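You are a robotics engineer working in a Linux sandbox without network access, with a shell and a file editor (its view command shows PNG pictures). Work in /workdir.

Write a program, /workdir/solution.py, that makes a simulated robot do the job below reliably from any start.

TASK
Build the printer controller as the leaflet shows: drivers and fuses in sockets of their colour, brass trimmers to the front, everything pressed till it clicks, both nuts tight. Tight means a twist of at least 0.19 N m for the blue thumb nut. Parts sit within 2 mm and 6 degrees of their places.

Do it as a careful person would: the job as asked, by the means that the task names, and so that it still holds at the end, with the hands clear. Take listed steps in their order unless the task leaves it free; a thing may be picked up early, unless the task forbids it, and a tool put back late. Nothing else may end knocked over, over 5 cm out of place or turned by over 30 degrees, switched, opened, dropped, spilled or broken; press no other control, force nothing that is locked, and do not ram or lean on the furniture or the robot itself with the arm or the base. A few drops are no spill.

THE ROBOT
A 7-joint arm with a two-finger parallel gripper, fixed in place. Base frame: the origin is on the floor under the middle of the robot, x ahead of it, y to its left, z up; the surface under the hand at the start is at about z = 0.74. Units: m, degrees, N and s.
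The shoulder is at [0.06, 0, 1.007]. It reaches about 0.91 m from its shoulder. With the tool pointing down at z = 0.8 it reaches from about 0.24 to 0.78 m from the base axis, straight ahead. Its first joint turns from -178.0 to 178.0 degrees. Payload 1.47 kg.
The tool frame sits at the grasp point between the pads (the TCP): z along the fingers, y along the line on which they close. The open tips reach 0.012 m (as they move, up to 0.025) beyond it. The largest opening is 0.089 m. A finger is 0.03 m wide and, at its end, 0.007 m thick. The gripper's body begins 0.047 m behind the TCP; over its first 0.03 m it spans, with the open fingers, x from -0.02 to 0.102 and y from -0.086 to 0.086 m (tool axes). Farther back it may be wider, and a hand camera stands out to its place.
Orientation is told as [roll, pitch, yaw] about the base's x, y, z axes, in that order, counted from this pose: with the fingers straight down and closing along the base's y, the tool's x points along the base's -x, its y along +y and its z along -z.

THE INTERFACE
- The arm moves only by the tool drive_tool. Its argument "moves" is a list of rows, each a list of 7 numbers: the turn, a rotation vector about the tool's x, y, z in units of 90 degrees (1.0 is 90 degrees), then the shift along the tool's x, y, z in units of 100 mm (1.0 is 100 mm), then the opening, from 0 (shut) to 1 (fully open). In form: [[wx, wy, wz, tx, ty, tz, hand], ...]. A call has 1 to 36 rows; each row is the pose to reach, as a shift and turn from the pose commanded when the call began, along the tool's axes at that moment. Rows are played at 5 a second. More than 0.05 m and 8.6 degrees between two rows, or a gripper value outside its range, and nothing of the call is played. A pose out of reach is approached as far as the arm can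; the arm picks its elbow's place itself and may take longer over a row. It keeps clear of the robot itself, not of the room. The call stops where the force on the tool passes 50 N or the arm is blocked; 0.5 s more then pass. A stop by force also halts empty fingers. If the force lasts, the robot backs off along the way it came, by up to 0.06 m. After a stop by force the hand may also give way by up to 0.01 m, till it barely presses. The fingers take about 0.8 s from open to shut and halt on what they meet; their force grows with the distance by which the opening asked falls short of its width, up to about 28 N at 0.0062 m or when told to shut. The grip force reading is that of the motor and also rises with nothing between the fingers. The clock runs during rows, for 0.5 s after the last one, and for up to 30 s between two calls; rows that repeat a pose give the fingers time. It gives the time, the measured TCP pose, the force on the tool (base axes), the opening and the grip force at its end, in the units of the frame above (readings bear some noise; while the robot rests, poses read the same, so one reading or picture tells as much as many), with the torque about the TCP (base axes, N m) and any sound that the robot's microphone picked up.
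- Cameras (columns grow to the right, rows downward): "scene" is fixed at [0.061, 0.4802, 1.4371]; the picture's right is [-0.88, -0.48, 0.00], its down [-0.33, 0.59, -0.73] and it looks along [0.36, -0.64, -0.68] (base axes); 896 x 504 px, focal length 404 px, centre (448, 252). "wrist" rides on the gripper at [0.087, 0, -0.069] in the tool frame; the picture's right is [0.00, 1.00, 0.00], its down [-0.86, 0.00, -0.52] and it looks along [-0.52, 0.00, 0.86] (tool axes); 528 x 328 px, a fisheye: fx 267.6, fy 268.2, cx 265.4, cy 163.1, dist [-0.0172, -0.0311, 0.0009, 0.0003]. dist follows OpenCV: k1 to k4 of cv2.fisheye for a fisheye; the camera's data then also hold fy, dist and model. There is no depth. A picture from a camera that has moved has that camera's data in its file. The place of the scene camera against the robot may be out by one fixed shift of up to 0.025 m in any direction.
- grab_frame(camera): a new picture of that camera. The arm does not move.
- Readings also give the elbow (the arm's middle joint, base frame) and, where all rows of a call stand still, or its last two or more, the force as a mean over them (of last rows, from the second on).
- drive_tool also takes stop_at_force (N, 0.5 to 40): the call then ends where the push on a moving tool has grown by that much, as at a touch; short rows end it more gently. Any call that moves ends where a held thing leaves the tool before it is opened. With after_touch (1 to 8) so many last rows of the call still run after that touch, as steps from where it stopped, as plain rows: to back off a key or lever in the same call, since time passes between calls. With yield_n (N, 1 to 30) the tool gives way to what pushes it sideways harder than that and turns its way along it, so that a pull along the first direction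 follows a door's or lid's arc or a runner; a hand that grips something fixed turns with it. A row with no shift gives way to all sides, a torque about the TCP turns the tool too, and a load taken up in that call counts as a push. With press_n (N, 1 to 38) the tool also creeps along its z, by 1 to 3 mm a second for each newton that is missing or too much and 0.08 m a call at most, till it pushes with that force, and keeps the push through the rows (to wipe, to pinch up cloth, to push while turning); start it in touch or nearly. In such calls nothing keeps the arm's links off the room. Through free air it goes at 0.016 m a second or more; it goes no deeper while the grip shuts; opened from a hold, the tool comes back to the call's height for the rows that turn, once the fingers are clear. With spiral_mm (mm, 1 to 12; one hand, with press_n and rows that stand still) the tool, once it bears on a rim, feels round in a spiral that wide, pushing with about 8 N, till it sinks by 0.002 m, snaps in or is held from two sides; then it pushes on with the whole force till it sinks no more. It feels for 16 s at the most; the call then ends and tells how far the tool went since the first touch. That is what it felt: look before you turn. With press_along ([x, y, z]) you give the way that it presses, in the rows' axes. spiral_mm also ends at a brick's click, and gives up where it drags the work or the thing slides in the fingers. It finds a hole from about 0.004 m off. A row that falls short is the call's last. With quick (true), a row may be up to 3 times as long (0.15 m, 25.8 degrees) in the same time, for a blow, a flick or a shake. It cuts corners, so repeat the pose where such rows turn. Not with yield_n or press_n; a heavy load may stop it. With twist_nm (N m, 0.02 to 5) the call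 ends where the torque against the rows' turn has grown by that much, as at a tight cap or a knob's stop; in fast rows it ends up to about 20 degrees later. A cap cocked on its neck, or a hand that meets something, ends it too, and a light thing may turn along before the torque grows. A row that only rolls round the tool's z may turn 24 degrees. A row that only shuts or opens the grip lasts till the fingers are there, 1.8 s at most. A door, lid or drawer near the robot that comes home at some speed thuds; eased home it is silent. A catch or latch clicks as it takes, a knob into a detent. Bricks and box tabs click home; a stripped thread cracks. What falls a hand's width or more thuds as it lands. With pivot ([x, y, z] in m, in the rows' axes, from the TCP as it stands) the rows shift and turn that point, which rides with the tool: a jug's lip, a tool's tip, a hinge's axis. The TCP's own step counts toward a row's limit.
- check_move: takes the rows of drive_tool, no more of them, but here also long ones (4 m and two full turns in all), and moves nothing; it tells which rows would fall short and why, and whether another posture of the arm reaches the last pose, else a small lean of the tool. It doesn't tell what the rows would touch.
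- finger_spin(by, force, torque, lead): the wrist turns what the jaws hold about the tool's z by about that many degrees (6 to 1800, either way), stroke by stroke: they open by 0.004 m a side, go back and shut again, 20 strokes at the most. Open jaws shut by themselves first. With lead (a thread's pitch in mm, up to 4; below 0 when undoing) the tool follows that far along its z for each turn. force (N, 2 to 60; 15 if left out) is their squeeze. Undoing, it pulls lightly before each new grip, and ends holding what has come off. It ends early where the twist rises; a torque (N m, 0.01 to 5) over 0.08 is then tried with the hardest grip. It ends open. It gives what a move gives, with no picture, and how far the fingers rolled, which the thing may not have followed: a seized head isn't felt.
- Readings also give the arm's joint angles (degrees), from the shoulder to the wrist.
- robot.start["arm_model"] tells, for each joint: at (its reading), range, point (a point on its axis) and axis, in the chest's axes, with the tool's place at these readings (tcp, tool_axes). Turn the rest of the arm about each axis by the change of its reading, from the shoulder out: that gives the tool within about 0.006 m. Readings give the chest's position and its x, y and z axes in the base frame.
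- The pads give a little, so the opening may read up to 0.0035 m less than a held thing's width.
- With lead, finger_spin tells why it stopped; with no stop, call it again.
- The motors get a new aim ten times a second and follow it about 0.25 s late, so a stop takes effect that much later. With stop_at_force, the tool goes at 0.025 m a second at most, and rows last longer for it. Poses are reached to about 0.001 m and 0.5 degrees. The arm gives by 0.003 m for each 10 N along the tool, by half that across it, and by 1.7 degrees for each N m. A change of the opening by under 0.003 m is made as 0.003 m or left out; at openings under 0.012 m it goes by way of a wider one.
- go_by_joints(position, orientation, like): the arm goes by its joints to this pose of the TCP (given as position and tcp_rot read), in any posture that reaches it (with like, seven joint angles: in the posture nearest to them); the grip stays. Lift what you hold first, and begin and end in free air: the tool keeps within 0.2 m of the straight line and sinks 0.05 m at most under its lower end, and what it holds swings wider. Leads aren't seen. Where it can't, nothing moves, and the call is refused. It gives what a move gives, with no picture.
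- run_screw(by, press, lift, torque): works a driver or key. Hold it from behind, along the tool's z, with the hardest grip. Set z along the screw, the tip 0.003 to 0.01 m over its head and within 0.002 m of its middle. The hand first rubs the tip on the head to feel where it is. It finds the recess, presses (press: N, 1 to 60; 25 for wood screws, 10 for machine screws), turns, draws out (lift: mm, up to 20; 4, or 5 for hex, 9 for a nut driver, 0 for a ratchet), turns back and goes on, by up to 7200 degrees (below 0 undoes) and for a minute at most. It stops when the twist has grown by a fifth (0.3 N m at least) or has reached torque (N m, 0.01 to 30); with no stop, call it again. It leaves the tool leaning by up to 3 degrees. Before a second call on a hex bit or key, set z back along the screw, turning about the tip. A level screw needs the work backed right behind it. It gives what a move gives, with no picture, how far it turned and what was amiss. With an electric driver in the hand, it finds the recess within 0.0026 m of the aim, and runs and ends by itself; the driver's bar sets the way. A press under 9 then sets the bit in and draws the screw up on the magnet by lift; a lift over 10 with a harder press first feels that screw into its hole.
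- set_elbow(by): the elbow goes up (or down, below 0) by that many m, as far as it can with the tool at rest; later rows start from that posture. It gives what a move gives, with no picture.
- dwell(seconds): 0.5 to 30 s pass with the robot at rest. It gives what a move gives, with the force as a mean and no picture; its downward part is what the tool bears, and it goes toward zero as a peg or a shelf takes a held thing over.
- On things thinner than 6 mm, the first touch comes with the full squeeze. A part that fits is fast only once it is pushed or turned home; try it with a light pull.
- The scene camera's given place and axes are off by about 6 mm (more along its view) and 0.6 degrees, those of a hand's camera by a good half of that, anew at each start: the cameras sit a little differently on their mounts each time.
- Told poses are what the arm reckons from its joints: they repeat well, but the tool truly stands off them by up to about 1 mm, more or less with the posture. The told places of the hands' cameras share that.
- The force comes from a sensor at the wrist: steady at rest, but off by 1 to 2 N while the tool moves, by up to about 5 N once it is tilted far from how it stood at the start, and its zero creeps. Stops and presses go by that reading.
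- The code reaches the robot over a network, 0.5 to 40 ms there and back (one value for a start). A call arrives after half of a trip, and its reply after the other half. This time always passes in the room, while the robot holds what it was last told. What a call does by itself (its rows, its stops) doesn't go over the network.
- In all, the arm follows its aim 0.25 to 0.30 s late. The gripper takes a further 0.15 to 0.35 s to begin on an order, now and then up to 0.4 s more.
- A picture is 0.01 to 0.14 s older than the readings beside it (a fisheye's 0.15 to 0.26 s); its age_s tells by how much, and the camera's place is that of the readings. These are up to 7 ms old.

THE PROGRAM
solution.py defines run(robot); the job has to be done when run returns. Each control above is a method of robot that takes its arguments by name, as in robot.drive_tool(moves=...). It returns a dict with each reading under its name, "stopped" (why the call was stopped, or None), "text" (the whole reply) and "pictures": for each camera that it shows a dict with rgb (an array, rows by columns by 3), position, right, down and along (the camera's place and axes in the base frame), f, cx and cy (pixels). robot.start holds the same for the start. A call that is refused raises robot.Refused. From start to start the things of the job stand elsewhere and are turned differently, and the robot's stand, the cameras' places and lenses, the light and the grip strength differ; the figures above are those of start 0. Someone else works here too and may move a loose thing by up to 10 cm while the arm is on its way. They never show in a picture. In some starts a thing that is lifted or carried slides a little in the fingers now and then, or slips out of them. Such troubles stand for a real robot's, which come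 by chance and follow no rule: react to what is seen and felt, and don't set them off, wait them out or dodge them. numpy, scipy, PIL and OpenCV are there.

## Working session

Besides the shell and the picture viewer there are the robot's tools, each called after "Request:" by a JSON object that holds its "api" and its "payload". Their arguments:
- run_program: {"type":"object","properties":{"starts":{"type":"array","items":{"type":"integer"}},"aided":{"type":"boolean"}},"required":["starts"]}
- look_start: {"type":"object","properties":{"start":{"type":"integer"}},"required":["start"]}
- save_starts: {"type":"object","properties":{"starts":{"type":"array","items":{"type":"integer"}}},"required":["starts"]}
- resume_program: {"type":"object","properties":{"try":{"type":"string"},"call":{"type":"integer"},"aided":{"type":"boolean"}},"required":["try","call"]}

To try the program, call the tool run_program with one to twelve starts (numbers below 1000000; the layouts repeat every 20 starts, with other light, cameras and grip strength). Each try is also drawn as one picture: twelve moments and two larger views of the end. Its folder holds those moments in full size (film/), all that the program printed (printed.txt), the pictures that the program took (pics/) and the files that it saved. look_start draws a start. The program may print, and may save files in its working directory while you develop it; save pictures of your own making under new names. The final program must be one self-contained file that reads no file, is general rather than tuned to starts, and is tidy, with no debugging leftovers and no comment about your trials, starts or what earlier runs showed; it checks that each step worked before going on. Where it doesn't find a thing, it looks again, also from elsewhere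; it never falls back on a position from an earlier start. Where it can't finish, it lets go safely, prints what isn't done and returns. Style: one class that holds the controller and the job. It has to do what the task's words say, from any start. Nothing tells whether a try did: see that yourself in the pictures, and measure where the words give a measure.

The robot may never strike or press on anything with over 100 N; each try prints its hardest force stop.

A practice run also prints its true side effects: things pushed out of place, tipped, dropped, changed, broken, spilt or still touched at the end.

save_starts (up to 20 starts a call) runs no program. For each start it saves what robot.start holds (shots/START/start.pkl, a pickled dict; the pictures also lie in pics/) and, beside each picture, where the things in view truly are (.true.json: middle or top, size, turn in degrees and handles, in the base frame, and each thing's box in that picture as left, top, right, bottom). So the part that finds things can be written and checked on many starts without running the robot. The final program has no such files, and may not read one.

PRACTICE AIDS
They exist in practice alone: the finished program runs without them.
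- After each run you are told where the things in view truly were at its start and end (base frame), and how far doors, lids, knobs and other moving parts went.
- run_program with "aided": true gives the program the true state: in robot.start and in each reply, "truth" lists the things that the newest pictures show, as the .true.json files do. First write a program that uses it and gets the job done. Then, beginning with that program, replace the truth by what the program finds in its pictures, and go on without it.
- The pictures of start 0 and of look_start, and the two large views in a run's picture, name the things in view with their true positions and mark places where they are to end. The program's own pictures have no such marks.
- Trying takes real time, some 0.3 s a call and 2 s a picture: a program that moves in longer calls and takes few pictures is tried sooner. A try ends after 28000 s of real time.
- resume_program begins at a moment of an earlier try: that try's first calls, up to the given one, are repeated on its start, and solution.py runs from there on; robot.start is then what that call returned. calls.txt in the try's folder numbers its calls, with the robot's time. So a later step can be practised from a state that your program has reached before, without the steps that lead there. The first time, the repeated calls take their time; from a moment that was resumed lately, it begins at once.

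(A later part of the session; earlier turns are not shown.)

```bash
cd /workdir; cat src/d_arm.py src/e_find.py
```

```text
# ---------------------------------------------------------------- the hand

SHOULDER, SHOULDER_HEIGHT = np.array([0.06, 0, 0]), 1.007
FULL_GAP = 89 * MM
TRAVEL = 0.15


def hand_pose(at, side, tilt=0):
    """The fingers pointing down at a place, the camera toward the heading side, then swung up by tilt."""
    return shift(at) @ turn(Z, side) @ DOWN @ turn(Y, tilt)


def tip_reach(gap):
    """How far the fingertips stand out beyond the TCP."""
    return np.interp(gap / MM, (0, 13, 22, 40, 58, 67, 89), (24.8, 25.3, 25.3, 24.2, 21.7, 19.5, 12.6)) * MM


def opening_for(gap):
    return float(np.interp(gap / MM, (0, 12.9, 22.1, 36, 70.9, 88.8), (0, 0.15, 0.25, 0.4, 0.8, 1)))


def hand_boxes(gap):
    """Boxes (low and high corner, tool frame) round the fingers, their linkage, the body, camera and wrist."""
    g, tip = gap / 2 / MM, tip_reach(gap) / MM
    finger = [((-15, g, tip - 19), (15, g + 7.5, tip)), ((-15, g, tip - 45), (15, g + 12.5, tip - 17)),
              ((-17, g, tip - 58), (17, g + 20, tip - 42)), ((-19, g, -55), (19, g + 38, tip - 52))]
    boxes = [np.sort(np.array(box) * (1, s, 1), axis=0) for box in finger for s in SIDES]
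    return np.array(boxes + [((-26, -62, -77), (26, 62, -44)), ((-52, -55, -150), (52, 55, -77)),
                             ((20, -26, -100), (108, 26, -44)), ((-48, -48, -340), (48, 48, -150))]) * MM


@functools.lru_cache
def hand_points(gap):
    """Points that fill the hand's boxes, and the volume (cubic mm) that each stands for."""
    points, volumes = [], []
    for low, high in hand_boxes(gap):
        counts = np.clip(np.round((high - low) / (3 * MM)), 2, 8).astype(int)
        points += itertools.product(*map(np.linspace, low, high, counts))
        volumes += [np.prod((high - low) / MM / counts)] * np.prod(counts)
    return np.array(points), np.array(volumes)


@functools.lru_cache
def fingers_closing(width, play):
    """Points of the hand as it closes on something from so many mm wider."""
    return np.concatenate([hand_points(gap)[0] for gap in (width - 2 * MM, width + play * MM)])


def corners_of(low, high):
    return np.array(list(itertools.product(*zip(low, high))))


def bearing(point):
    return heading(point - SHOULDER)


def to_stance(T, roll_near=0):
    """A pose as bearing, reach, height, roll of the wrist and lean: blending these keeps off the wrist's stop."""
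    at, across = T[:3, 3], np.cross(-Z, T[:3, 2])
    lean = across / (np.linalg.norm(across) + 1e-12) * np.degrees(np.arctan2(np.linalg.norm(across), -T[2, 2]))
    roll = heading((turn(-lean, 1) @ T)[:3, 0]) - bearing(at)
    lean = apply(turn(Z, -bearing(at)), lean)
    return np.r_[bearing(at), np.hypot(*(at - SHOULDER)[:2]), at[2], roll_near + wrap(roll - roll_near), lean[:2]]


def from_stance(stance):
    angle, reach, height, roll, *lean = stance
    return shift(SHOULDER) @ turn(Z, angle) @ shift(reach, 0, height) @ turn((*lean, 0), 1) @ hand_pose((0, 0, 0), roll)


def roll_of(T):
    return abs(to_stance(T)[3])


def overstretch(T):
    """How far the wrist would be beyond the arm's comfortable reach."""
    x, y, z = apply(inv(T), SHOULDER + SHOULDER_HEIGHT * Z)
    return max(np.hypot(np.hypot(x, y) - 0.076, z + 0.247) - 0.63, 0)


def way_round(start, end, base):
    """Points by way of which a load is carried past the assembly rather than over it."""
    corners = [[apply(base, (x, y, 0)) for y in (-0.065, 0.065)] for x in (-0.16, 0.16)]
    ways = [[]] + [way for pair in corners for way in (pair, pair[::-1], pair[:1], pair[1:])]

    def cost(way):
        points = apply(inv(base), [start, *way, end])[:, :2]
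        over = np.all(np.abs(np.linspace(points[:-1], points[1:], 40)) < (0.13, 0.045), axis=2).mean(0)
        return np.linalg.norm(np.diff(points, axis=0), axis=1) @ (1 + 12 * over)

    return min(ways, key=cost)


def blend_stances(start, end, via):
    """Stances from one to another that pass over the points via."""
    points = np.array([from_stance(start)[:3, 3], *via, from_stance(end)[:3, 3]])
    run = np.r_[0, np.cumsum(np.linalg.norm(np.diff(points[:, :2], axis=0), axis=1) + 1e-6)]
    count = 2 + int(min(max(run[-1] / 0.04, np.max(np.abs(end - start) / (6, 0.04, 0.04, 20, 20, 20))), 28))
    shares = np.union1d(np.linspace(0, 1, count), run / run[-1])
    stances = start + np.outer(shares, end - start)
    for column, values in enumerate(np.array([to_stance(shift(point) @ DOWN)[:2] for point in points]).T):
        stances[:, column] = np.interp(shares, run / run[-1], values)
    return stances


def subdivide(poses, metres, degrees):
    """The poses after the first, with enough between them that no step is longer than given."""
    steps = []
    for A, B in zip(poses, poses[1:]):
        length, angle = apart(A, B)
        n = int(max(length / metres, angle / degrees)) + 1
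        steps += [nudge(A, twist_between(A, B) * k / n) for k in range(1, n + 1)]
    return steps


class Trouble(Exception):
    """A step that did not work out."""


def hidden_by_hand(view, margin):
    """The pixels that show the fingers or the lens's dark corners."""
    mask = np.uint8(np.linalg.norm(pixel_grid(view.size) - view.centre, axis=2) > view.focal[0] * 0.97)
    for box in hand_boxes(view.gap)[:8]:
        outline = cv2.convexHull(np.round(project(view, apply(view.tool, corners_of(*box)))).astype(np.int32))
        cv2.fillConvexPoly(mask, outline, 1)
    return grow(mask, margin)


# ---------------------------------------------------------------- ways to take hold

SLANT = 60


def upright(T):
    return T[2, 2] > 0.85


def footing(part, T):
    """The level frame under the middle of a part, along its most level edges, and the part's size in it."""
    F = turn(Z, heading(T[:3, np.argmin(np.abs(T[2, :3]))]))
    points = apply(inv(F) @ T, part.model.points)
    low, high = points.min(0), points.max(0)
    return F @ shift(*(low + high)[:2] / 2, low[2]), high - low


def laid_flat(part, T, supports):
    """T made exact, if it is nearly a pose in which the part rests flat at one of these heights; else None."""
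    up = T[:3, :3] @ np.round(T[2, :3])
    flat = nudge(T @ shift(part.middle), np.r_[0, 0, 0, np.cross(up, Z)]) @ shift(-part.middle)
    sink = min(footing(part, flat)[0][2, 3] - np.array(supports), key=abs)
    return shift(0, 0, -sink) @ flat if np.abs(T[2, :3]).max() > 0.994 and abs(sink) < 6 * MM else None


def bite(flank, tip):
    """The share of a flank, given by its corners in the tool's frame, that a pad bears on."""
    x, _, z = np.linspace(*np.linspace(flank[:2], flank[2:], 6).transpose(1, 0, 2), 6).T
    return np.clip(np.minimum(tip - z, 15 * MM - np.abs(x)) / (1.5 * MM), 0, 1).mean()


def grip_frames(part, T):
    """Frames in the part's middle with y along a way to close on it, and how far (degrees) that is off its edges."""
    up = np.argmax(np.abs(T[2, :3]))
    F = T @ pose(part.middle, np.roll(np.eye(3), -up - 1, axis=1) * np.sign([T[2, up], 1, T[2, up]]))
    if upright(T):
        return [(F @ turn(Z, side), 0) for side in range(0, 360, min(90, part.period))]
    return [(S @ turn(Z, side), abs((side + 45) % 90 - 45)) for S in (F, level(F, F[2, 3])) for side in range(0, 360, 15)]


def same_grip(a, b):
    """Whether the fingertips come down on the same places."""
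    tips = [apply(grip.tool, (0, 0, 25 * MM)) for grip in (a, b)]
    return np.linalg.norm(np.subtract(*tips)) < 5 * MM and abs(a.tool[:3, 1] @ b.tool[:3, 1]) > 0.98 and abs(a.gap - b.gap) < MM


def top_grips(part, T, floor):
    """Grips from above, raised where floor (the height of what is under points) is in the hand's way.
    Only the plain ones, centred and straight, leave room to fit the part."""
    for F, skew in grip_frames(part, T):
        points = apply(inv(F) @ T, part.model.points)
        (_, left, foot), (_, right, _) = points.min(0), points.max(0)
        width, tip = right - left, tip_reach(right - left)
        flanks = [np.clip(points[np.abs(points[:, 1] - y) < MM], -15 * MM, 15 * MM) for y in (left, right)]
        stagger = max(flank[:, 0].min() for flank in flanks) - min(flank[:, 0].max() for flank in flanks)
        flanks = [apply(F, corners_of(flank.min(0), flank.max(0))[[0, 1, 4, 5]]) for flank in flanks]
        leans = (0, -12, 12, -24, 24, 36, 48) if part.tips > 0 else (0,)
        for offset, lean, play in itertools.product((0, -4, 4, -8, 8, -12, 12), leans, (10, 5) * int(width < 70 * MM)):
            tool = F @ hand_pose((offset * MM, (left + right) / 2, foot + part.tips * upright(T)), 0, lean) @ shift(0, 0, -tip)
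            hand = apply(tool, fingers_closing(round(width, 3), play))
            raised = max(np.max(floor(hand) - hand[:, 2]) + 0.8 * MM, 0)
            tool = shift(0, 0, raised) @ tool
            share = min(bite(apply(inv(tool), flank), tip) for flank in flanks)
            cost = max(200 / (share + 0.01) ** 2 - 500, 0) + 10 * skew + 50 * max(stagger, 0) / MM
            yield Record(tool=tool, width=width, gap=width + play * MM, slanted=False, share=share, skew=skew, stagger=stagger,
                         plain=lean == 0 and raised < 2 * MM and (abs(offset) < 5 or part.tips < 0),
                         cost=cost + 8 * abs(offset) + 6 * abs(lean) + 15 * (10 - play))


def slanted_grips(part, T):
    """Grips on a lying part from which a quarter turn of the hand brings its top up, or nearer to that."""
    F, size = footing(part, T)
    for side in range(0, 360, 90):
        ahead = F @ turn(Z, side)
        length, width = size[:2] if side % 180 == 0 else size[1::-1]
        if ahead[:3, 0] @ T[:3, 2] < -0.9 or T[2, 2] < -0.9:
            corner = (length / 2 - min(part.shank, length + 1.5 * MM), 0, 0.6 * MM)
            tool = ahead @ hand_pose(corner, 0, SLANT) @ shift(15 * MM, 0, -tip_reach(width))
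            yield Record(tool=tool, width=width, gap=width + 10 * MM, slanted=True, plain=False,
                         cost=20 * length / MM * (T[2, 2] < -0.9))


# ---------------------------------------------------------------- finding things by their looks

PAINTS = dict(red=(1.35, 0.35, 0.3), green=(0.45, 1.15, 0.62), purple=(0.78, 0.45, 1.05), white=(2, 1.95, 1.85),
              blue=(0.42, 0.66, 1.35), yellow=(1.6, 1.35, 0.3), black=(0.33, 0.33, 0.34), brass=(1.5, 1.25, 0.75),
              metal=(1.7, 1.7, 1.7), steel=(1.3, 1.3, 1.3), slate=(0.62, 0.62, 0.65), navy=(0.28, 0.42, 0.72),
              pine=(0.4, 1, 0.6), teal=(0.4, 0.8, 0.75), ivory=(1.6, 1.55, 1.42))
HUES = dict(red=-8, yellow=-80, green=-132, blue=108, purple=55)
TABLE_GREY = 0.45


def face_colours(model, T):
    """The colours to be expected of the table and of each face."""
    colours = np.full((len(model.shade), 3), TABLE_GREY, np.float32)
    upward = np.r_[1, np.maximum(model.normal @ T[2, :3], 0)]
    for (paint, _), shade in model.shades.items():
        here, dim = model.shade == shade, 0.3 if paint.endswith("metal") else 0.55
        light = (dim + (1 - dim) * upward[here, None]) * (0.4 if paint.startswith("dark") else 1)
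        colours[here] *= light * PAINTS[paint.split()[-1]]
    return colours


def tones(rgb):
    """Logarithmic colours, with hue counting for more than brightness."""
    logs = np.log(rgb + 0.05)
    return 1.7 * logs - 0.7 * logs.mean(-1, keepdims=True)


def likeness(plan, model, T, margin=4):
    """How like the model (1 is exactly) the plan looks, for each shift of T; and the shift of the first entry."""
    window = left, top, right, bottom = window_round(plan, apply(T, model.points), margin + 1)
    faces = draw(plan, model, T, window, 4)
    drawn, solid = (cv2.resize(image, (right - left, bottom - top), interpolation=cv2.INTER_AREA)
                    for image in (face_colours(model, T)[faces], np.float32(faces > 0)))
    shadow = 0.5 * blur(solid, 5 * MM / plan.step) * (1 - solid)
    mask = grow(solid > 0.5, margin).astype(np.float32)
    wanted = tones(blur(drawn * (1 - shadow[..., None]), plan.softness))
    wanted = (wanted - wanted[mask > 0].mean(0)) * mask[..., None]
    seen = tones(plan.rgb)
    seen[plan.hidden] = np.median(seen, axis=(0, 1))

    def slide(image, kernel):
        return cv2.matchTemplate(np.ascontiguousarray(image), kernel, cv2.TM_CCORR)

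    spread = slide((seen ** 2).sum(2), mask) - sum(slide(seen[..., c], mask) ** 2 for c in range(3)) / mask.sum()
    return 2 * slide(seen, wanted) / (spread + (wanted ** 2).sum()), np.array([-left, -top])


def best_matches(plan, model, poses):
    """Each of the poses, shifted to where it suits the plan best, as (likeness, pose), the best first."""
    found = []
    for T in poses:
        scores, first = likeness(plan, model, T)
        _, score, _, at = cv2.minMaxLoc(scores)
        found.append((score, shift(*(first + at) * (plan.step, -plan.step), 0) @ T))
    return sorted(found, key=lambda match: -match[0])


def find_large(view, model, T, half, turns):
    """The likeness and pose of a large flat thing in a square round T, turned from it by up to so many degrees."""
    for half, yaws in ((half, range(-turns, turns, 5)), (0.19, range(-3, 4))):
        plan = plan_view(view, T[:3, 3], half, half / 110)
        score, T = best_matches(plan, model, [T @ turn(Z, yaw) for yaw in yaws])[0]
    return score, T


# ---------------------------------------------------------------- a height map of the bench

CELL = 2 * MM
BENCH_CORNER, BENCH_CELLS = np.array([-0.38, -0.32]), (440, 340)
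LEVELS = np.array([2, 6, 10, 14, 19, 25, 33, 43, 55, 70, 88, 108, 130]) * MM


def table_tone(views, base):
    """The colour that prevails round the base."""
    points = bench_points(base, 0)[60:260:4, 80:330:4]
    seen = [sample(view, tones(view.rgb), points)[sample(view, np.float32(~view.hidden), points) > 0.9] for view in views]
    return np.median(np.concatenate(seen), axis=0)


def bare_table(view, usual):
    """The pixels that show the table: large smooth patches of its colour, at least in part as bright as usual."""
    tone = blur(tones(view.rgb), 0.9)
    slope = np.sqrt(sum((np.gradient(tone, axis=axis) ** 2).mean(2) for axis in (0, 1)))
    grey = (tone - usual).mean(2)
    alike = (np.abs(tone - usual - grey[..., None]).max(2) < 0.13) & (np.abs(grey) < 0.7) & ~view.hidden
    if not alike.any():
        return alike
    smooth = alike & ~grow(slope > 0.012 + 1.5 * np.percentile(slope[alike], 35), 1)
    _, patch, stats, _ = cv2.connectedComponentsWithStats(np.uint8(smooth), connectivity=4)
    area, plain = stats[:, cv2.CC_STAT_AREA], np.bincount(patch.ravel(), ((grey < 0.3) & (grey > -0.5)).ravel())
    return grow(smooth & ((area > 1200) & (plain > 0.1 * area))[patch], 2) & ~view.hidden


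def colourless(view, usual):
    """The view with everything of a strong colour left out."""
    coloured = np.ptp(blur(tones(view.rgb), 0.9) - usual, axis=2) > 0.5
    return Record(**{**vars(view), "hidden": view.hidden | coloured})


def bench_points(base, z):
    cells = BENCH_CORNER + pixel_grid(BENCH_CELLS) * CELL
    return apply(base, np.dstack([cells, np.full(cells.shape[:2], z)]))


def height_map(views, base):
    """How high things may stand on each cell, and the cells of the bench. Space is empty where a fifth of
    the views see the table through it."""
    masks = [np.dstack([view.bare, ~view.hidden]).astype(np.float32) for view in views]
    heights = np.zeros(BENCH_CELLS[::-1], np.float32)
    for z, above in zip(LEVELS, np.r_[LEVELS[1:], 0.2]):
        points = bench_points(base, z)
        bare, seen = sum((sample(view, mask, points) > 0.5) * 1 for view, mask in zip(views, masks)).transpose(2, 0, 1)
        if z == LEVELS[0]:
            stats = cv2.connectedComponentsWithStats(np.uint8(~grow(bare <= 0.7 * seen, 3)))[2][1:]
            left, top, width, depth, _ = stats[stats[:, cv2.CC_STAT_AREA].argmax()]
            bench = np.zeros(bare.shape, bool)
            bench[max(top - 2, 0):top + depth + 2, max(left - 2, 0):left + width + 2] = True
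        heights[(bare < np.maximum(seen / 5, 1)) & (seen > 0) & bench & (heights > z - 20 * MM)] = (z + above) / 2
    return heights, bench


def cells_of(points, base):
    """Row and column of the cells under points."""
    cells = np.round((apply(inv(base), points)[..., :2] - BENCH_CORNER) / CELL).astype(int)
    return tuple(np.clip(cells[..., i], 0, BENCH_CELLS[i] - 1) for i in (1, 0))


def solid_heights(model, T, base):
    """The height map of a model."""
    heights = np.zeros(BENCH_CELLS[::-1], np.float32)
    solids = [apply(T, corners_of(*box)) for box in zip(model.low, model.high)]
    for corners in sorted(solids, key=lambda corners: corners[:, 2].max()):
        outline = cv2.convexHull(np.int32(np.c_[cells_of(corners, base)[::-1]]))
        cv2.fillConvexPoly(heights, outline, corners[:, 2].max() - base[2, 3])
    return heights


def widened(heights, by):
    return cv2.dilate(heights, cv2.getStructuringElement(cv2.MORPH_ELLIPSE, (2 * round(by / CELL) + 1,) * 2))


def spot_at(point, area=1.0, search=8 * MM):
    """A place where a small part may be: area is that of the patch round it, matches how like each part it looks."""
    return Record(at=point, area=area, search=search, matches={})


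def spots_on(taken, base):
    """Points that cover the small things in a map of taken cells, each with the area of its patch."""
    taken = np.uint8(grow(~grow(~taken, 2), 2))
    _, patch, stats, _ = cv2.connectedComponentsWithStats(taken, connectivity=4)
    inside = cv2.distanceTransform(taken, cv2.DIST_L2, 5) * CELL
    inside = blur(inside * ~grow(inside > 34 * MM, 20), 1)
    points, spots = bench_points(base, 0), []
    while inside.max() > 4 * MM:
        cell = np.unravel_index(inside.argmax(), inside.shape)
        spots.append(spot_at(points[cell], stats[patch[cell], cv2.CC_STAT_AREA] * CELL ** 2))
        inside[np.linalg.norm(points - points[cell], axis=2) < max(15 * MM, 1.3 * inside.max())] = 0
    return spots


def plan_of(view, part, middle, search):
    step = max(np.linalg.norm(view.camera[:3, 3] - middle) / view.focal[0], part.radius / 26)
    return plan_view(view, middle, search + part.radius + 16 * step, step)


def find_small(view, part, rests, spot, search, turn_step=15):
    """How like a part the view looks within some distance of a spot: (likeness, pose), the best first."""
    plan = plan_of(view, part, spot + 6 * MM * Z, search)
    return best_matches(plan, part.model, [shift(spot) @ turn(Z, yaw) @ rest for rest, period in rests
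                                           for yaw in range(0, period, turn_step)])


def views_of(views, spot):
    """The views that show a spot, those from straight above first."""
    def clear(view):
        ring = spot + 15 * MM * np.array([[X, Y, -X, -Y, 0 * Z]])
        return sample(view, np.float32(view.hidden), ring, outside=1).max() == 0

    return sorted(filter(clear, views), key=lambda view: np.linalg.norm(view.camera[:3, 3] - spot))


def likeness_at(views, part, T):
    """How like the part at this very pose the views look."""
    scores = []
    for view in views:
        field, (x, y) = likeness(plan_of(view, part, apply(T, part.middle), 0), part.model, T)
        scores.append(field[max(-y - 1, 0):2 - y, max(-x - 1, 0):2 - x].max())
    return float(np.mean(scores))


def has_its_colour(views, part, T, usual):
    """Whether the part's main paint shows where it should, judged against the table's usual tone."""
    own = [shade for (paint, _), shade in part.model.shades.items() if paint == part.paint]
    pixels = np.concatenate([view.rgb[np.isin(part.model.shade, own)[draw(view, part.model, T)] & ~view.hidden]
                             for view in views])
    if not len(pixels):
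        return False
    red, green, blue = np.median(tones(pixels), axis=0) - usual
    strength, hue = np.hypot(red - green, blue - green), heading((red - green, blue - green))
    return strength > 0.3 and abs(wrap(hue - HUES[part.paint])) < 22 if part.paint in HUES else strength < 0.55


def find_holder(views, spots):
    """The pose of the fuse holder at one of these spots, or None."""
    matches = [find_small(view.pale, HOLDER, HOLDER.rests, spot.at, 16 * MM)[0]
               for spot in spots if spot.area > 0.002 for view in views_of(views, spot.at)[:1]]
    results = [fit([view.pale for view in views_of(views, T[:3, 3])[:3]], HOLDER.model, T, (3, 3, 0.05, 0.05, 0.05, 8))
               for _, T in sorted(matches, key=lambda match: -match[0])[:8]]
    best = max(filter(None, results), key=lambda result: result.score, default=None)
    return best.pose if best and best.score > 0.5 else None


def recognise(views, part, rests, spot, search):
    """The pose of a part near a spot that suits close views best, with its fit and likeness; or None."""
    guesses = [sorted((match for view in views for match in find_small(view, part, [rest], spot, search, 10)),
                      key=lambda match: -match[0]) for rest in rests]
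    best, found = max(matches[0][0] for matches in guesses), []
    for matches in guesses:
        tried = []
        for score, T in matches:
            if score > 0.65 * best and all(apart(T, S)[1] > 40 for S in tried) and len(tried) < 4:
                tried.append(T)
                loose = (2, 2, 3, 2, 2, 6) if T[2, 2] > 0.9 else (2, 2, 3, 10, 10, 6)
                if result := fit(views, part.model, T, loose):
                    result.likeness = likeness_at(views, part, result.pose)
                    found.append(result)
    if not found:
        return None
    first = max(found, key=lambda result: result.score + result.likeness)
    rivals = [result for result in found if result.score + result.likeness > first.score + first.likeness - 0.25]
    return max(rivals, key=lambda result: result.gain / abs(first.gain) + result.likeness)


# ---------------------------------------------------------------- finding a part that has fallen on the assembly

def changed(view, earlier, z):
    """The pixels that differ from an earlier view from the same stance, other than by light or a slight shift."""
    points = on_level(view, pixel_grid(view.size), z)
    now, then = blur(tones(view.rgb), 0.6), sample(earlier, blur(tones(earlier.rgb), 0.6), points)
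    light = cv2.medianBlur(np.uint8(np.clip((now - then)[::4, ::4] * 100 + 128, 0, 255)), 21)
    then += cv2.resize(light, view.size) / np.float32(100) - 1.28
    differs = np.maximum(now - cv2.dilate(then, None), cv2.erode(then, None) - now).max(2) > 0.28
    differs &= ~view.hidden & (sample(earlier, np.float32(earlier.hidden), points, outside=1) == 0)
    solid = ~grow(~grow(differs, 2), 4)
    return ~grow(~grow(solid, 7), 5)


def stray_point(views, base, radius):
    """The middle of the likeliest lump of this radius that would fill the views' changed pixels, and how well it does."""
    steps = np.arange(-0.17, 0.17, CELL), np.arange(-0.08, 0.08, CELL), np.arange(0.003, 0.07, CELL)
    points = apply(base, np.stack(np.meshgrid(*steps, indexing="ij"), -1))
    flat = points.reshape(len(points), -1, 3)
    votes = sum(sample(view, np.float32(view.changed), flat) for view in views)
    voters = sum(sample(view, np.float32(~view.hidden), flat) for view in views)
    share = gaussian_filter((votes / np.maximum(voters, 3)).reshape(points.shape[:3]) ** 2, 0.3 * radius / CELL)
    return points.reshape(-1, 3)[share.argmax()], share.max()


def cut_out(view, usual):
    """The view with all that has not changed painted over as bare table."""
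    keep = blur(np.float32(view.changed), 0.8)[..., None]
    table = np.exp((usual + 0.7 * usual.mean()) / 1.7) - 0.05
    return Record(**{**vars(view), "rgb": np.float32(view.rgb * keep + table * (1 - keep))})


def tumbled_pose(views, cut, part, middle):
    """The pose of a part that lies anyhow round a point. cut are the views with their background painted over."""
    ups = [up for up in itertools.product((-1, 0, 1), repeat=3) if any(up) and (part.period == 360 or up[:2] >= (0, 0))]
    poses = [shift(middle) @ turn(Z, yaw) @ pose(rot=resting(part.model, unit(np.array(up)))[:3, :3]) @ shift(-part.middle)
             for up in ups for yaw in range(0, 360 if any(up[:2]) else part.period, 20)]
    plans = [plan_of(view, part, middle, 0) for view in cut]
    scores = [np.mean([likeness(plan, part.model, T)[0].max() for plan in plans]) for T in poses]
    tried, found = [], []
    for T in (poses[i] for i in np.argsort(scores)[::-1]):
        if len(tried) < 12 and all(apart(T, S)[1] > 35 for S in tried):
            tried.append(T)
            if result := fit(views, part.model, T, (3, 3, 4, 15, 15, 15), (3, 2, 1, 1)):
                result.likeness = likeness_at(cut, part, result.pose)
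                found.append(result)
    return sorted(found, key=lambda result: -result.score - result.likeness)
```

```bash
cd /workdir; sed -n 1,330p src/f_class.py
```

```text
class ControllerBuilder:
    """The arm's controller and the job."""

    def __init__(self, robot):
        self.robot, self.clicked = robot, False
        self.note(robot.start)
        self.aim, self.opening = self.tool, 1.0
        picture = robot.start["pictures"]["wrist"]
        axes = Rotation.from_matrix(np.c_[picture["right"], picture["down"], picture["along"]])
        self.mount = self.told_mount = inv(self.tool) @ pose(picture["position"], axes.as_matrix())
        self.table = 0.74
        self.base = self.held = self.loose = self.usual = self.untouched = self.mishap = self.doubted = None
        self.fixed, self.holder = np.zeros((2, *BENCH_CELLS[::-1]), np.float32)
        self.views, self.spots, self.fitted, self.bad_grips, self.bad_guesses = [], [], [], [], []

    # ------------------------------------------------------------ moving

    def note(self, reply):
        axes = Rotation.from_euler("xyz", reply["tcp_rot"], degrees=True).as_matrix() @ np.diag([-1, 1, -1])
        self.tool, self.gap = pose(reply["position"], axes), reply["finger_gap"]
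        self.joints, self.elbow = reply["joint angles"], np.array(reply["elbow"])
        self.clicked |= any(sound in reply["text"] for sound in ("snap", "click"))
        return reply

    def rows(self, poses):
        rows, last = [], np.zeros(3)
        for T in poses:
            step = inv(self.aim) @ T
            short = Rotation.from_matrix(step[:3, :3]).as_rotvec(degrees=True)
            last = min(short, short - 360 * unit(short + 1e-9), key=lambda way: np.linalg.norm(way - last))
            rows.append([*map(float, last / 90), *map(float, step[:3, 3] * 10), self.opening])
        return rows

    def play(self, poses, **options):
        """One call along the poses; tells whether it ran to its end."""
        reply = self.note(self.robot.drive_tool(moves=self.rows(poses), **options))
        distance, angle = apart(self.tool, poses[-1])
        on_aim = not reply["stopped"] and "press_n" not in options and distance < 3 * MM and angle < 2
        self.aim = poses[-1] if on_aim else self.tool
        if self.held and (self.gap < self.held.width / 2 or "left the tool" in reply["text"]):
            self.mishap, self.held = apply(self.tool @ self.held.pose, self.held.part.middle), None
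            raise Trouble("it slipped out of the fingers")
        return not reply["stopped"] and distance < 15 * MM and angle < 4

    def rest(self):
        self.note(self.robot.dwell(seconds=0.8))
        self.aim = self.tool

    def follow(self, goals, step=0.045):
        """Goes by way of some poses; tells whether it got there."""
        poses = subdivide([self.aim, *goals], step, 7.5)
        return all(self.play(poses[first:first + 22]) for first in range(0, len(poses), 22))

    def move(self, goal, step=0.01):
        if not self.follow([goal], step):
            raise Trouble("the arm stopped short")

    def settle(self, goal):
        """Goes to a pose nearby as exactly as the arm can."""
        for _ in range(2):
            distance, angle = apart(self.tool, goal)
            if distance < 0.5 * MM and angle < 0.5:
                break
            self.move(goal)
            self.rest()

    def creep(self, goal, force, step):
        """Goes toward a pose till something is touched; tells how much higher the tool stays."""
        poses = subdivide([self.aim, goal], step, 2)
        all(self.play(poses[first:first + 36], stop_at_force=force) for first in range(0, len(poses), 36))
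        return self.tool[2, 3] - goal[2, 3]

    def feel(self, goal):
        """Goes down to where a touch is due, at a pose or just under it."""
        if self.creep(shift(0, 0, -5 * MM) @ goal, 4, 1 * MM) < 1 * MM:
            raise Trouble("nothing was felt at its place")

    def press(self, force, **options):
        """Pushes straight down."""
        self.play([self.aim] * 6, press_n=force, press_along=[*map(float, -self.aim[2, :3])], **options)

    def lift(self, by, step=0.01):
        self.move(shift(0, 0, by) @ self.aim, step)

    def set_gap(self, gap):
        self.opening = opening_for(gap)
        self.play([self.aim] * 3)

    def obstacles(self):
        return np.maximum.reduce([self.loose, self.fixed, self.holder])

    def overlap(self, tool, gap, heights):
        """How much of the hand (cubic mm) would be inside things."""
        points, volumes = hand_points(round(gap, 3))
        points = apply(tool, points)
        return volumes[points[:, 2] - self.table < heights[cells_of(points, self.base)]].sum()

    def safe_heights(self, stances):
        """For each stance of a way, the least height of the TCP at which hand and load pass well over everything."""
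        if self.loose is None:
            return self.table + TRAVEL
        points = hand_points(round(max(self.gap, self.opening * FULL_GAP), 2))[0][::3]
        if self.held:
            points = np.r_[points, apply(self.held.pose, self.held.part.model.points)]
        heights, needed = np.maximum(widened(self.obstacles(), 22 * MM), 18 * MM), []
        for T in map(from_stance, stances):
            there = apply(T, points)
            needed.append(np.max(heights[cells_of(there, self.base)] - there[:, 2] + T[2, 3]))
        return self.table + np.minimum(maximum_filter1d(needed, 5) + 15 * MM, TRAVEL + 0.04)

    def route(self, goal):
        """A way to a pose that the arm can follow: up, round the robot, and down. None if there is none."""
        start = to_stance(self.aim, -self.joints[6])
        ends = [to_stance(goal)]
        if abs(ends[0][3]) > 150:
            ends.append(to_stance(goal, -ends[0][3]))
        via = way_round(self.aim[:3, 3], goal[:3, 3], self.base) if self.held and self.held.part.tips > 0 else []
        for end in ends:
            stances = blend_stances(start, end, via)
            stances[:, 2] = np.maximum(stances[:, 2], self.safe_heights(stances))
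            for stance in [*stances] * 2:
                stance[1] -= overstretch(from_stance(stance))
            poses = [*map(from_stance, stances), goal]
            if "every row is in reach" in self.robot.check_move(moves=self.rows(poses))["text"]:
                return poses
        return None

    def mend_posture(self, always=False):
        """Elbow and wrist wander off as the hand moves about; this brings them back over the line from shoulder to hand."""
        if not always and abs(self.joints[2]) < 65 and abs(self.joints[4]) < 90:
            return
        angle, _, _, roll, *lean = to_stance(self.aim)
        clear = self.table + 0.22
        self.follow(self.route(from_stance((angle, 0.42, clear, roll, *lean))) or [self.aim])
        for most in (120, 90, 60, 30, 0):
            for _ in range(4):
                if self.tool[2, 3] < clear - 0.04:
                    self.follow([shift(0.04 * Z) @ self.aim])
            roll = np.clip(roll, -most, most)
            goal = from_stance((angle, 0.42, clear, roll, 0, 0))
            log('mend', np.round(self.joints))
            with contextlib.suppress(self.robot.Refused):
                self.note(self.robot.go_by_joints(position=goal[:3, 3].tolist(), like=[angle, -15, 0, 130, 0, 60, -roll],
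                                                  orientation=[0, 0, wrap(angle + roll + 180)]))
                return self.rest()
        raise Trouble("the arm is stuck at a joint's stop")

    def travel(self, goal):
        for _ in range(2):
            poses = self.route(goal)
            if poses and self.follow(poses):
                return
            log('travel failed', poses is None)
            self.mend_posture(always=True)
        raise Trouble("a pose is out of reach")

    def best_in_reach(self, options):
        """The cheapest of some options whose tool pose, and the one that is to follow it, the arm can get to."""
        options = [option for option in options if roll_of(option.tool) < 165 and not overstretch(option.tool)]
        for option in sorted(options, key=lambda option: option.cost + 20 * max(roll_of(option.tool) - 135, 0))[:60]:
            if all(self.route(T) for T in (option.tool, *getattr(option, "then", ()))):
                return option
        raise Trouble("no pose for it is in reach")

    # ------------------------------------------------------------ looking

    def look(self):
        self.rest()
        picture = self.robot.grab_frame(camera="wrist")["pictures"]["wrist"]
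        view = Record(tool=self.tool, gap=self.gap, camera=self.tool @ self.mount, softness=0.85,
                      rgb=picture["rgb"].astype(np.float32) / 255, size=picture["rgb"].shape[1::-1],
                      focal=np.array([picture["f"], picture["fy"]]), centre=np.array([picture["cx"], picture["cy"]]),
                      lens=np.r_[picture["dist"][::-1], 1])
        view.hidden = hidden_by_hand(view, 9 if self.mount is self.told_mount else 2)
        return view

    def unblocked(self, view, top):
        """The view without the pixels in which the assembly hides whatever is lower than top."""
        pixels, hidden = pixel_grid(view.size), view.hidden.copy()
        for z in np.arange(top - self.table, 58 * MM, 6 * MM):
            hidden |= self.fixed[cells_of(on_level(view, pixels, self.table + z), self.base)] > z
        return Record(**{**vars(view), "hidden": hidden})

    def sight_pose(self, point, distance, side, tilt):
        """The pose from which the camera sees a point a little above the picture's middle, clear of the fingers."""
        T = hand_pose((0, 0, 0), side, tilt)
        return shift(point - apply(T @ self.mount, unit(np.array([0, -0.1, 1])) * distance)) @ T

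    def go_see(self, point, distance, sides, tilts):
        """Looks at a point from the first of these stances that is in reach, else from farther out."""
        outward = unit((point - SHOULDER) * (1, 1, 0))
        stances = itertools.product((0, 0.05, -0.05, 0.1), sides, tilts)
        self.opening = 1.0
        self.mend_posture()
        self.travel(self.best_in_reach(Record(tool=self.sight_pose(point + away * outward, distance, side, tilt),
                                              cost=1000 * rank) for rank, (away, side, tilt) in enumerate(stances)).tool)
        return self.look()

    def close_views(self, point, distance):
        """Two looks at a point from different sides, with the hand and the line of sight clear of things."""
        heights, views = widened(self.obstacles(), 8 * MM) + 10 * MM, []
        self.opening = 1.0
        for _ in range(2):
            self.mend_posture()
            options = []
            for side, tilt, farther in itertools.product(range(0, 360, 30), (0, 20, -15, 40), (0, 0.04, 0.09)):
                T = self.sight_pose(point, distance + farther, side, tilt)
                sight = np.linspace(point, (T @ self.mount)[:3, 3], 20)[2:]
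                cost = 300 * np.sum(self.fixed[cells_of(sight, self.base)] > sight[:, 2] - self.table)
                cost += self.overlap(T, FULL_GAP, heights) + 6000 * farther + 5 * abs(tilt) + apart(T, self.tool)[1]
                cost += sum(9000 * max(unit(sight[-1] - point) @ unit(view.camera[:3, 3] - point) - 0.7, 0) for view in views)
                options.append(Record(tool=T, cost=cost))
            self.travel(self.best_in_reach(options).tool)
            views.append(self.look())
        return views

    # ------------------------------------------------------------ getting to know the bench

    def find_base(self):
        """The white cover stands out from afar; the dull base is then looked for in front of it."""
        for angle in bearing(self.tool[:3, 3]) + np.array([0, 45, -45, 90, -90, 22, -22]):
            if abs(angle) > 135:
                continue
            point = SHOULDER + apply(turn(Z, angle), (0.5, 0, self.table))
            view = self.go_see(point, 0.45, [angle], [25, 10])
            likeness, T = find_large(view, COVER.model, shift(point) @ turn(Z, angle - 90), 0.45, 90)
            for ahead in (0.13, 0.22, 0) if likeness > 0.55 else ():
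                guess = level(T @ shift(0, -ahead, 0), self.table)
                view = self.go_see(guess[:3, 3], 0.3, [bearing(guess[:3, 3])], [10, 25])
                likeness, base = find_large(view, BASE, guess, 0.3, 30)
                result = fit([view], BASE, base, (10, 10, 5, 0.1, 0.1, 5), (3, 2, 1))
                if result and likeness > 0.45 and result.score > 0.35:
                    return level(result.pose, self.table)
        raise Trouble("the base was not found")

    def calibrate(self, model, T):
        """Looks at a fixed thing from all round: tells its pose, and sets how the camera really sits on the hand."""
        stances = ((-135, 0, 0.23), (-90, 25, 0.2), (-45, 0, 0.23), (0, 10, 0.21), (45, 0, 0.23), (90, 25, 0.2),
                   (135, 0, 0.23))
        views = [self.go_see(T[:3, 3], distance, [bearing(T[:3, 3]) + roll], [tilt]) for roll, tilt, distance in stances]
        self.mount, T = solve_mount(views, model, T, self.mount, self.told_mount)
        return T

    def survey(self):
        """Looks over the whole bench, and notes where things stand and how high."""
        back = heading(self.base[:3, 1])
        points = [(0.02 + x * s, y, 0) for y, s in ((0.14, 1), (0, -1), (-0.15, 1)) for x in (-0.3, -0.15, 0, 0.15, 0.3)]
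        self.views = [self.go_see(point, 0.25, [back, back + 80, back - 80], [25, 12])
                      for point in apply(self.base, points)]
        self.usual = table_tone(self.views, self.base)
        for view in self.views:
            view.bare, view.pale = bare_table(view, self.usual), colourless(view, self.usual)
        self.chart()
        if (T := find_holder(self.views, self.spots)) is not None:
            for view in self.views:
                view.bare |= grow(draw(view, HOLDER.model, T) > 0, 3) & ~view.pale.hidden
            self.chart()
            self.holder = solid_heights(HOLDER.model, T, self.base)
            self.spots += [spot_at(apply(T, (0, s * SLOT_Y * MM, 0)), area=0) for s in SIDES]
        if self.untouched is None:
            self.untouched = self.loose > 0

    def portraits(self):
        """Pictures of the assembly from above and from its four corners."""
        point, back = apply(self.base, 0.02 * Z), heading(self.base[:3, 1])
        return [self.go_see(point, 0.2, [back + roll], [tilt, 10])
                for roll, tilt in ((-125, -5), (-45, -5), (0, 25), (45, -5), (125, -5))]

    def chart(self):
        """Draws the map of loose things from the survey's pictures, and lists the spots where small parts may be."""
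        self.loose, bench = height_map(self.views, self.base)
        self.loose[widened(self.fixed, 4 * MM) > 0] = 0
        free = self.loose > 0
        for part in (BOARD, COVER):
            T = None if part in self.fitted else next(self.large_sightings(part), None)
            if T is not None:
                free &= ~self.flatten(part, T, STAND + part.size[2])
        self.spots = spots_on(free, self.base)
        self.loose[~bench] = 50 * MM
        self.loose[~grow(bench, 30)] = 130 * MM
        self.bench = bench

    def flatten(self, part, T, height):
        """Lowers the map where a part is known to be, or to have been; tells those cells."""
        cells = widened(solid_heights(part.model, T, self.base), 4 * MM) > 0
        self.loose[cells] = np.minimum(self.loose[cells], height)
        return cells

    def large_sightings(self, part):
        usual = apply(self.base, (0, 0.13 if part is COVER else -0.14, 0.25))
        for view in sorted(self.views, key=lambda view: np.linalg.norm(view.camera[:3, 3] - usual)):
            below = shift(*view.camera[:2, 3], self.table + STAND) @ pose(rot=self.base[:3, :3])
            likeness, T = find_large(view, part.model, below, 0.26, part.period // 2)
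            if likeness > 0.5:
                yield T

    def is_new(self, point):
        """Whether what lies at a point has come there, or has been touched, since the first survey."""
        return not self.untouched[cells_of(point, self.base)]

    def rests_at(self, part, point):
        return part.rests + part.falls if part in FUSES or self.is_new(point) else part.rests

    def promise(self, part, spot):
        """How like the part a spot of the survey looked, and where; each vain visit counts against it."""
        if part not in spot.matches:
            matches = []
            for view in views_of(self.views, spot.at)[:2]:
                score, T = find_small(view, part, self.rests_at(part, spot.at), spot.at, spot.search, 30)[0]
                matches.append((score - 0.2 * (score > 0.4 and not has_its_colour([view], part, T, self.usual)), T))
            matches = matches or [(0, shift(spot.at))]
            alone = spot.area < (3.4 * part.radius) ** 2 and self.loose[cells_of(spot.at, self.base)] < 50 * MM
            spot.matches[part] = np.mean([score for score, _ in matches]) + 0.15 * alone, matches[0][1]
        score, T = spot.matches[part]
        visits = sum(tried is part and apart(T, S)[0] < 15 * MM for tried, S in self.bad_guesses)
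        return score - 0.2 * visits + 0.15 * self.is_new(apply(T, part.middle)), T

    def guesses(self, part, count, least):
        if part.tips < 0:
            yield from itertools.islice(self.large_sightings(part), 2)
            return
        for _ in range(count):
            score, T = max((self.promise(part, spot) for spot in self.spots), key=lambda match: match[0],
                           default=(0, None))
            log('ranked', part.name, round(float(score), 2), T is not None and show(T)[:2])
            if score > least:
                yield T
```

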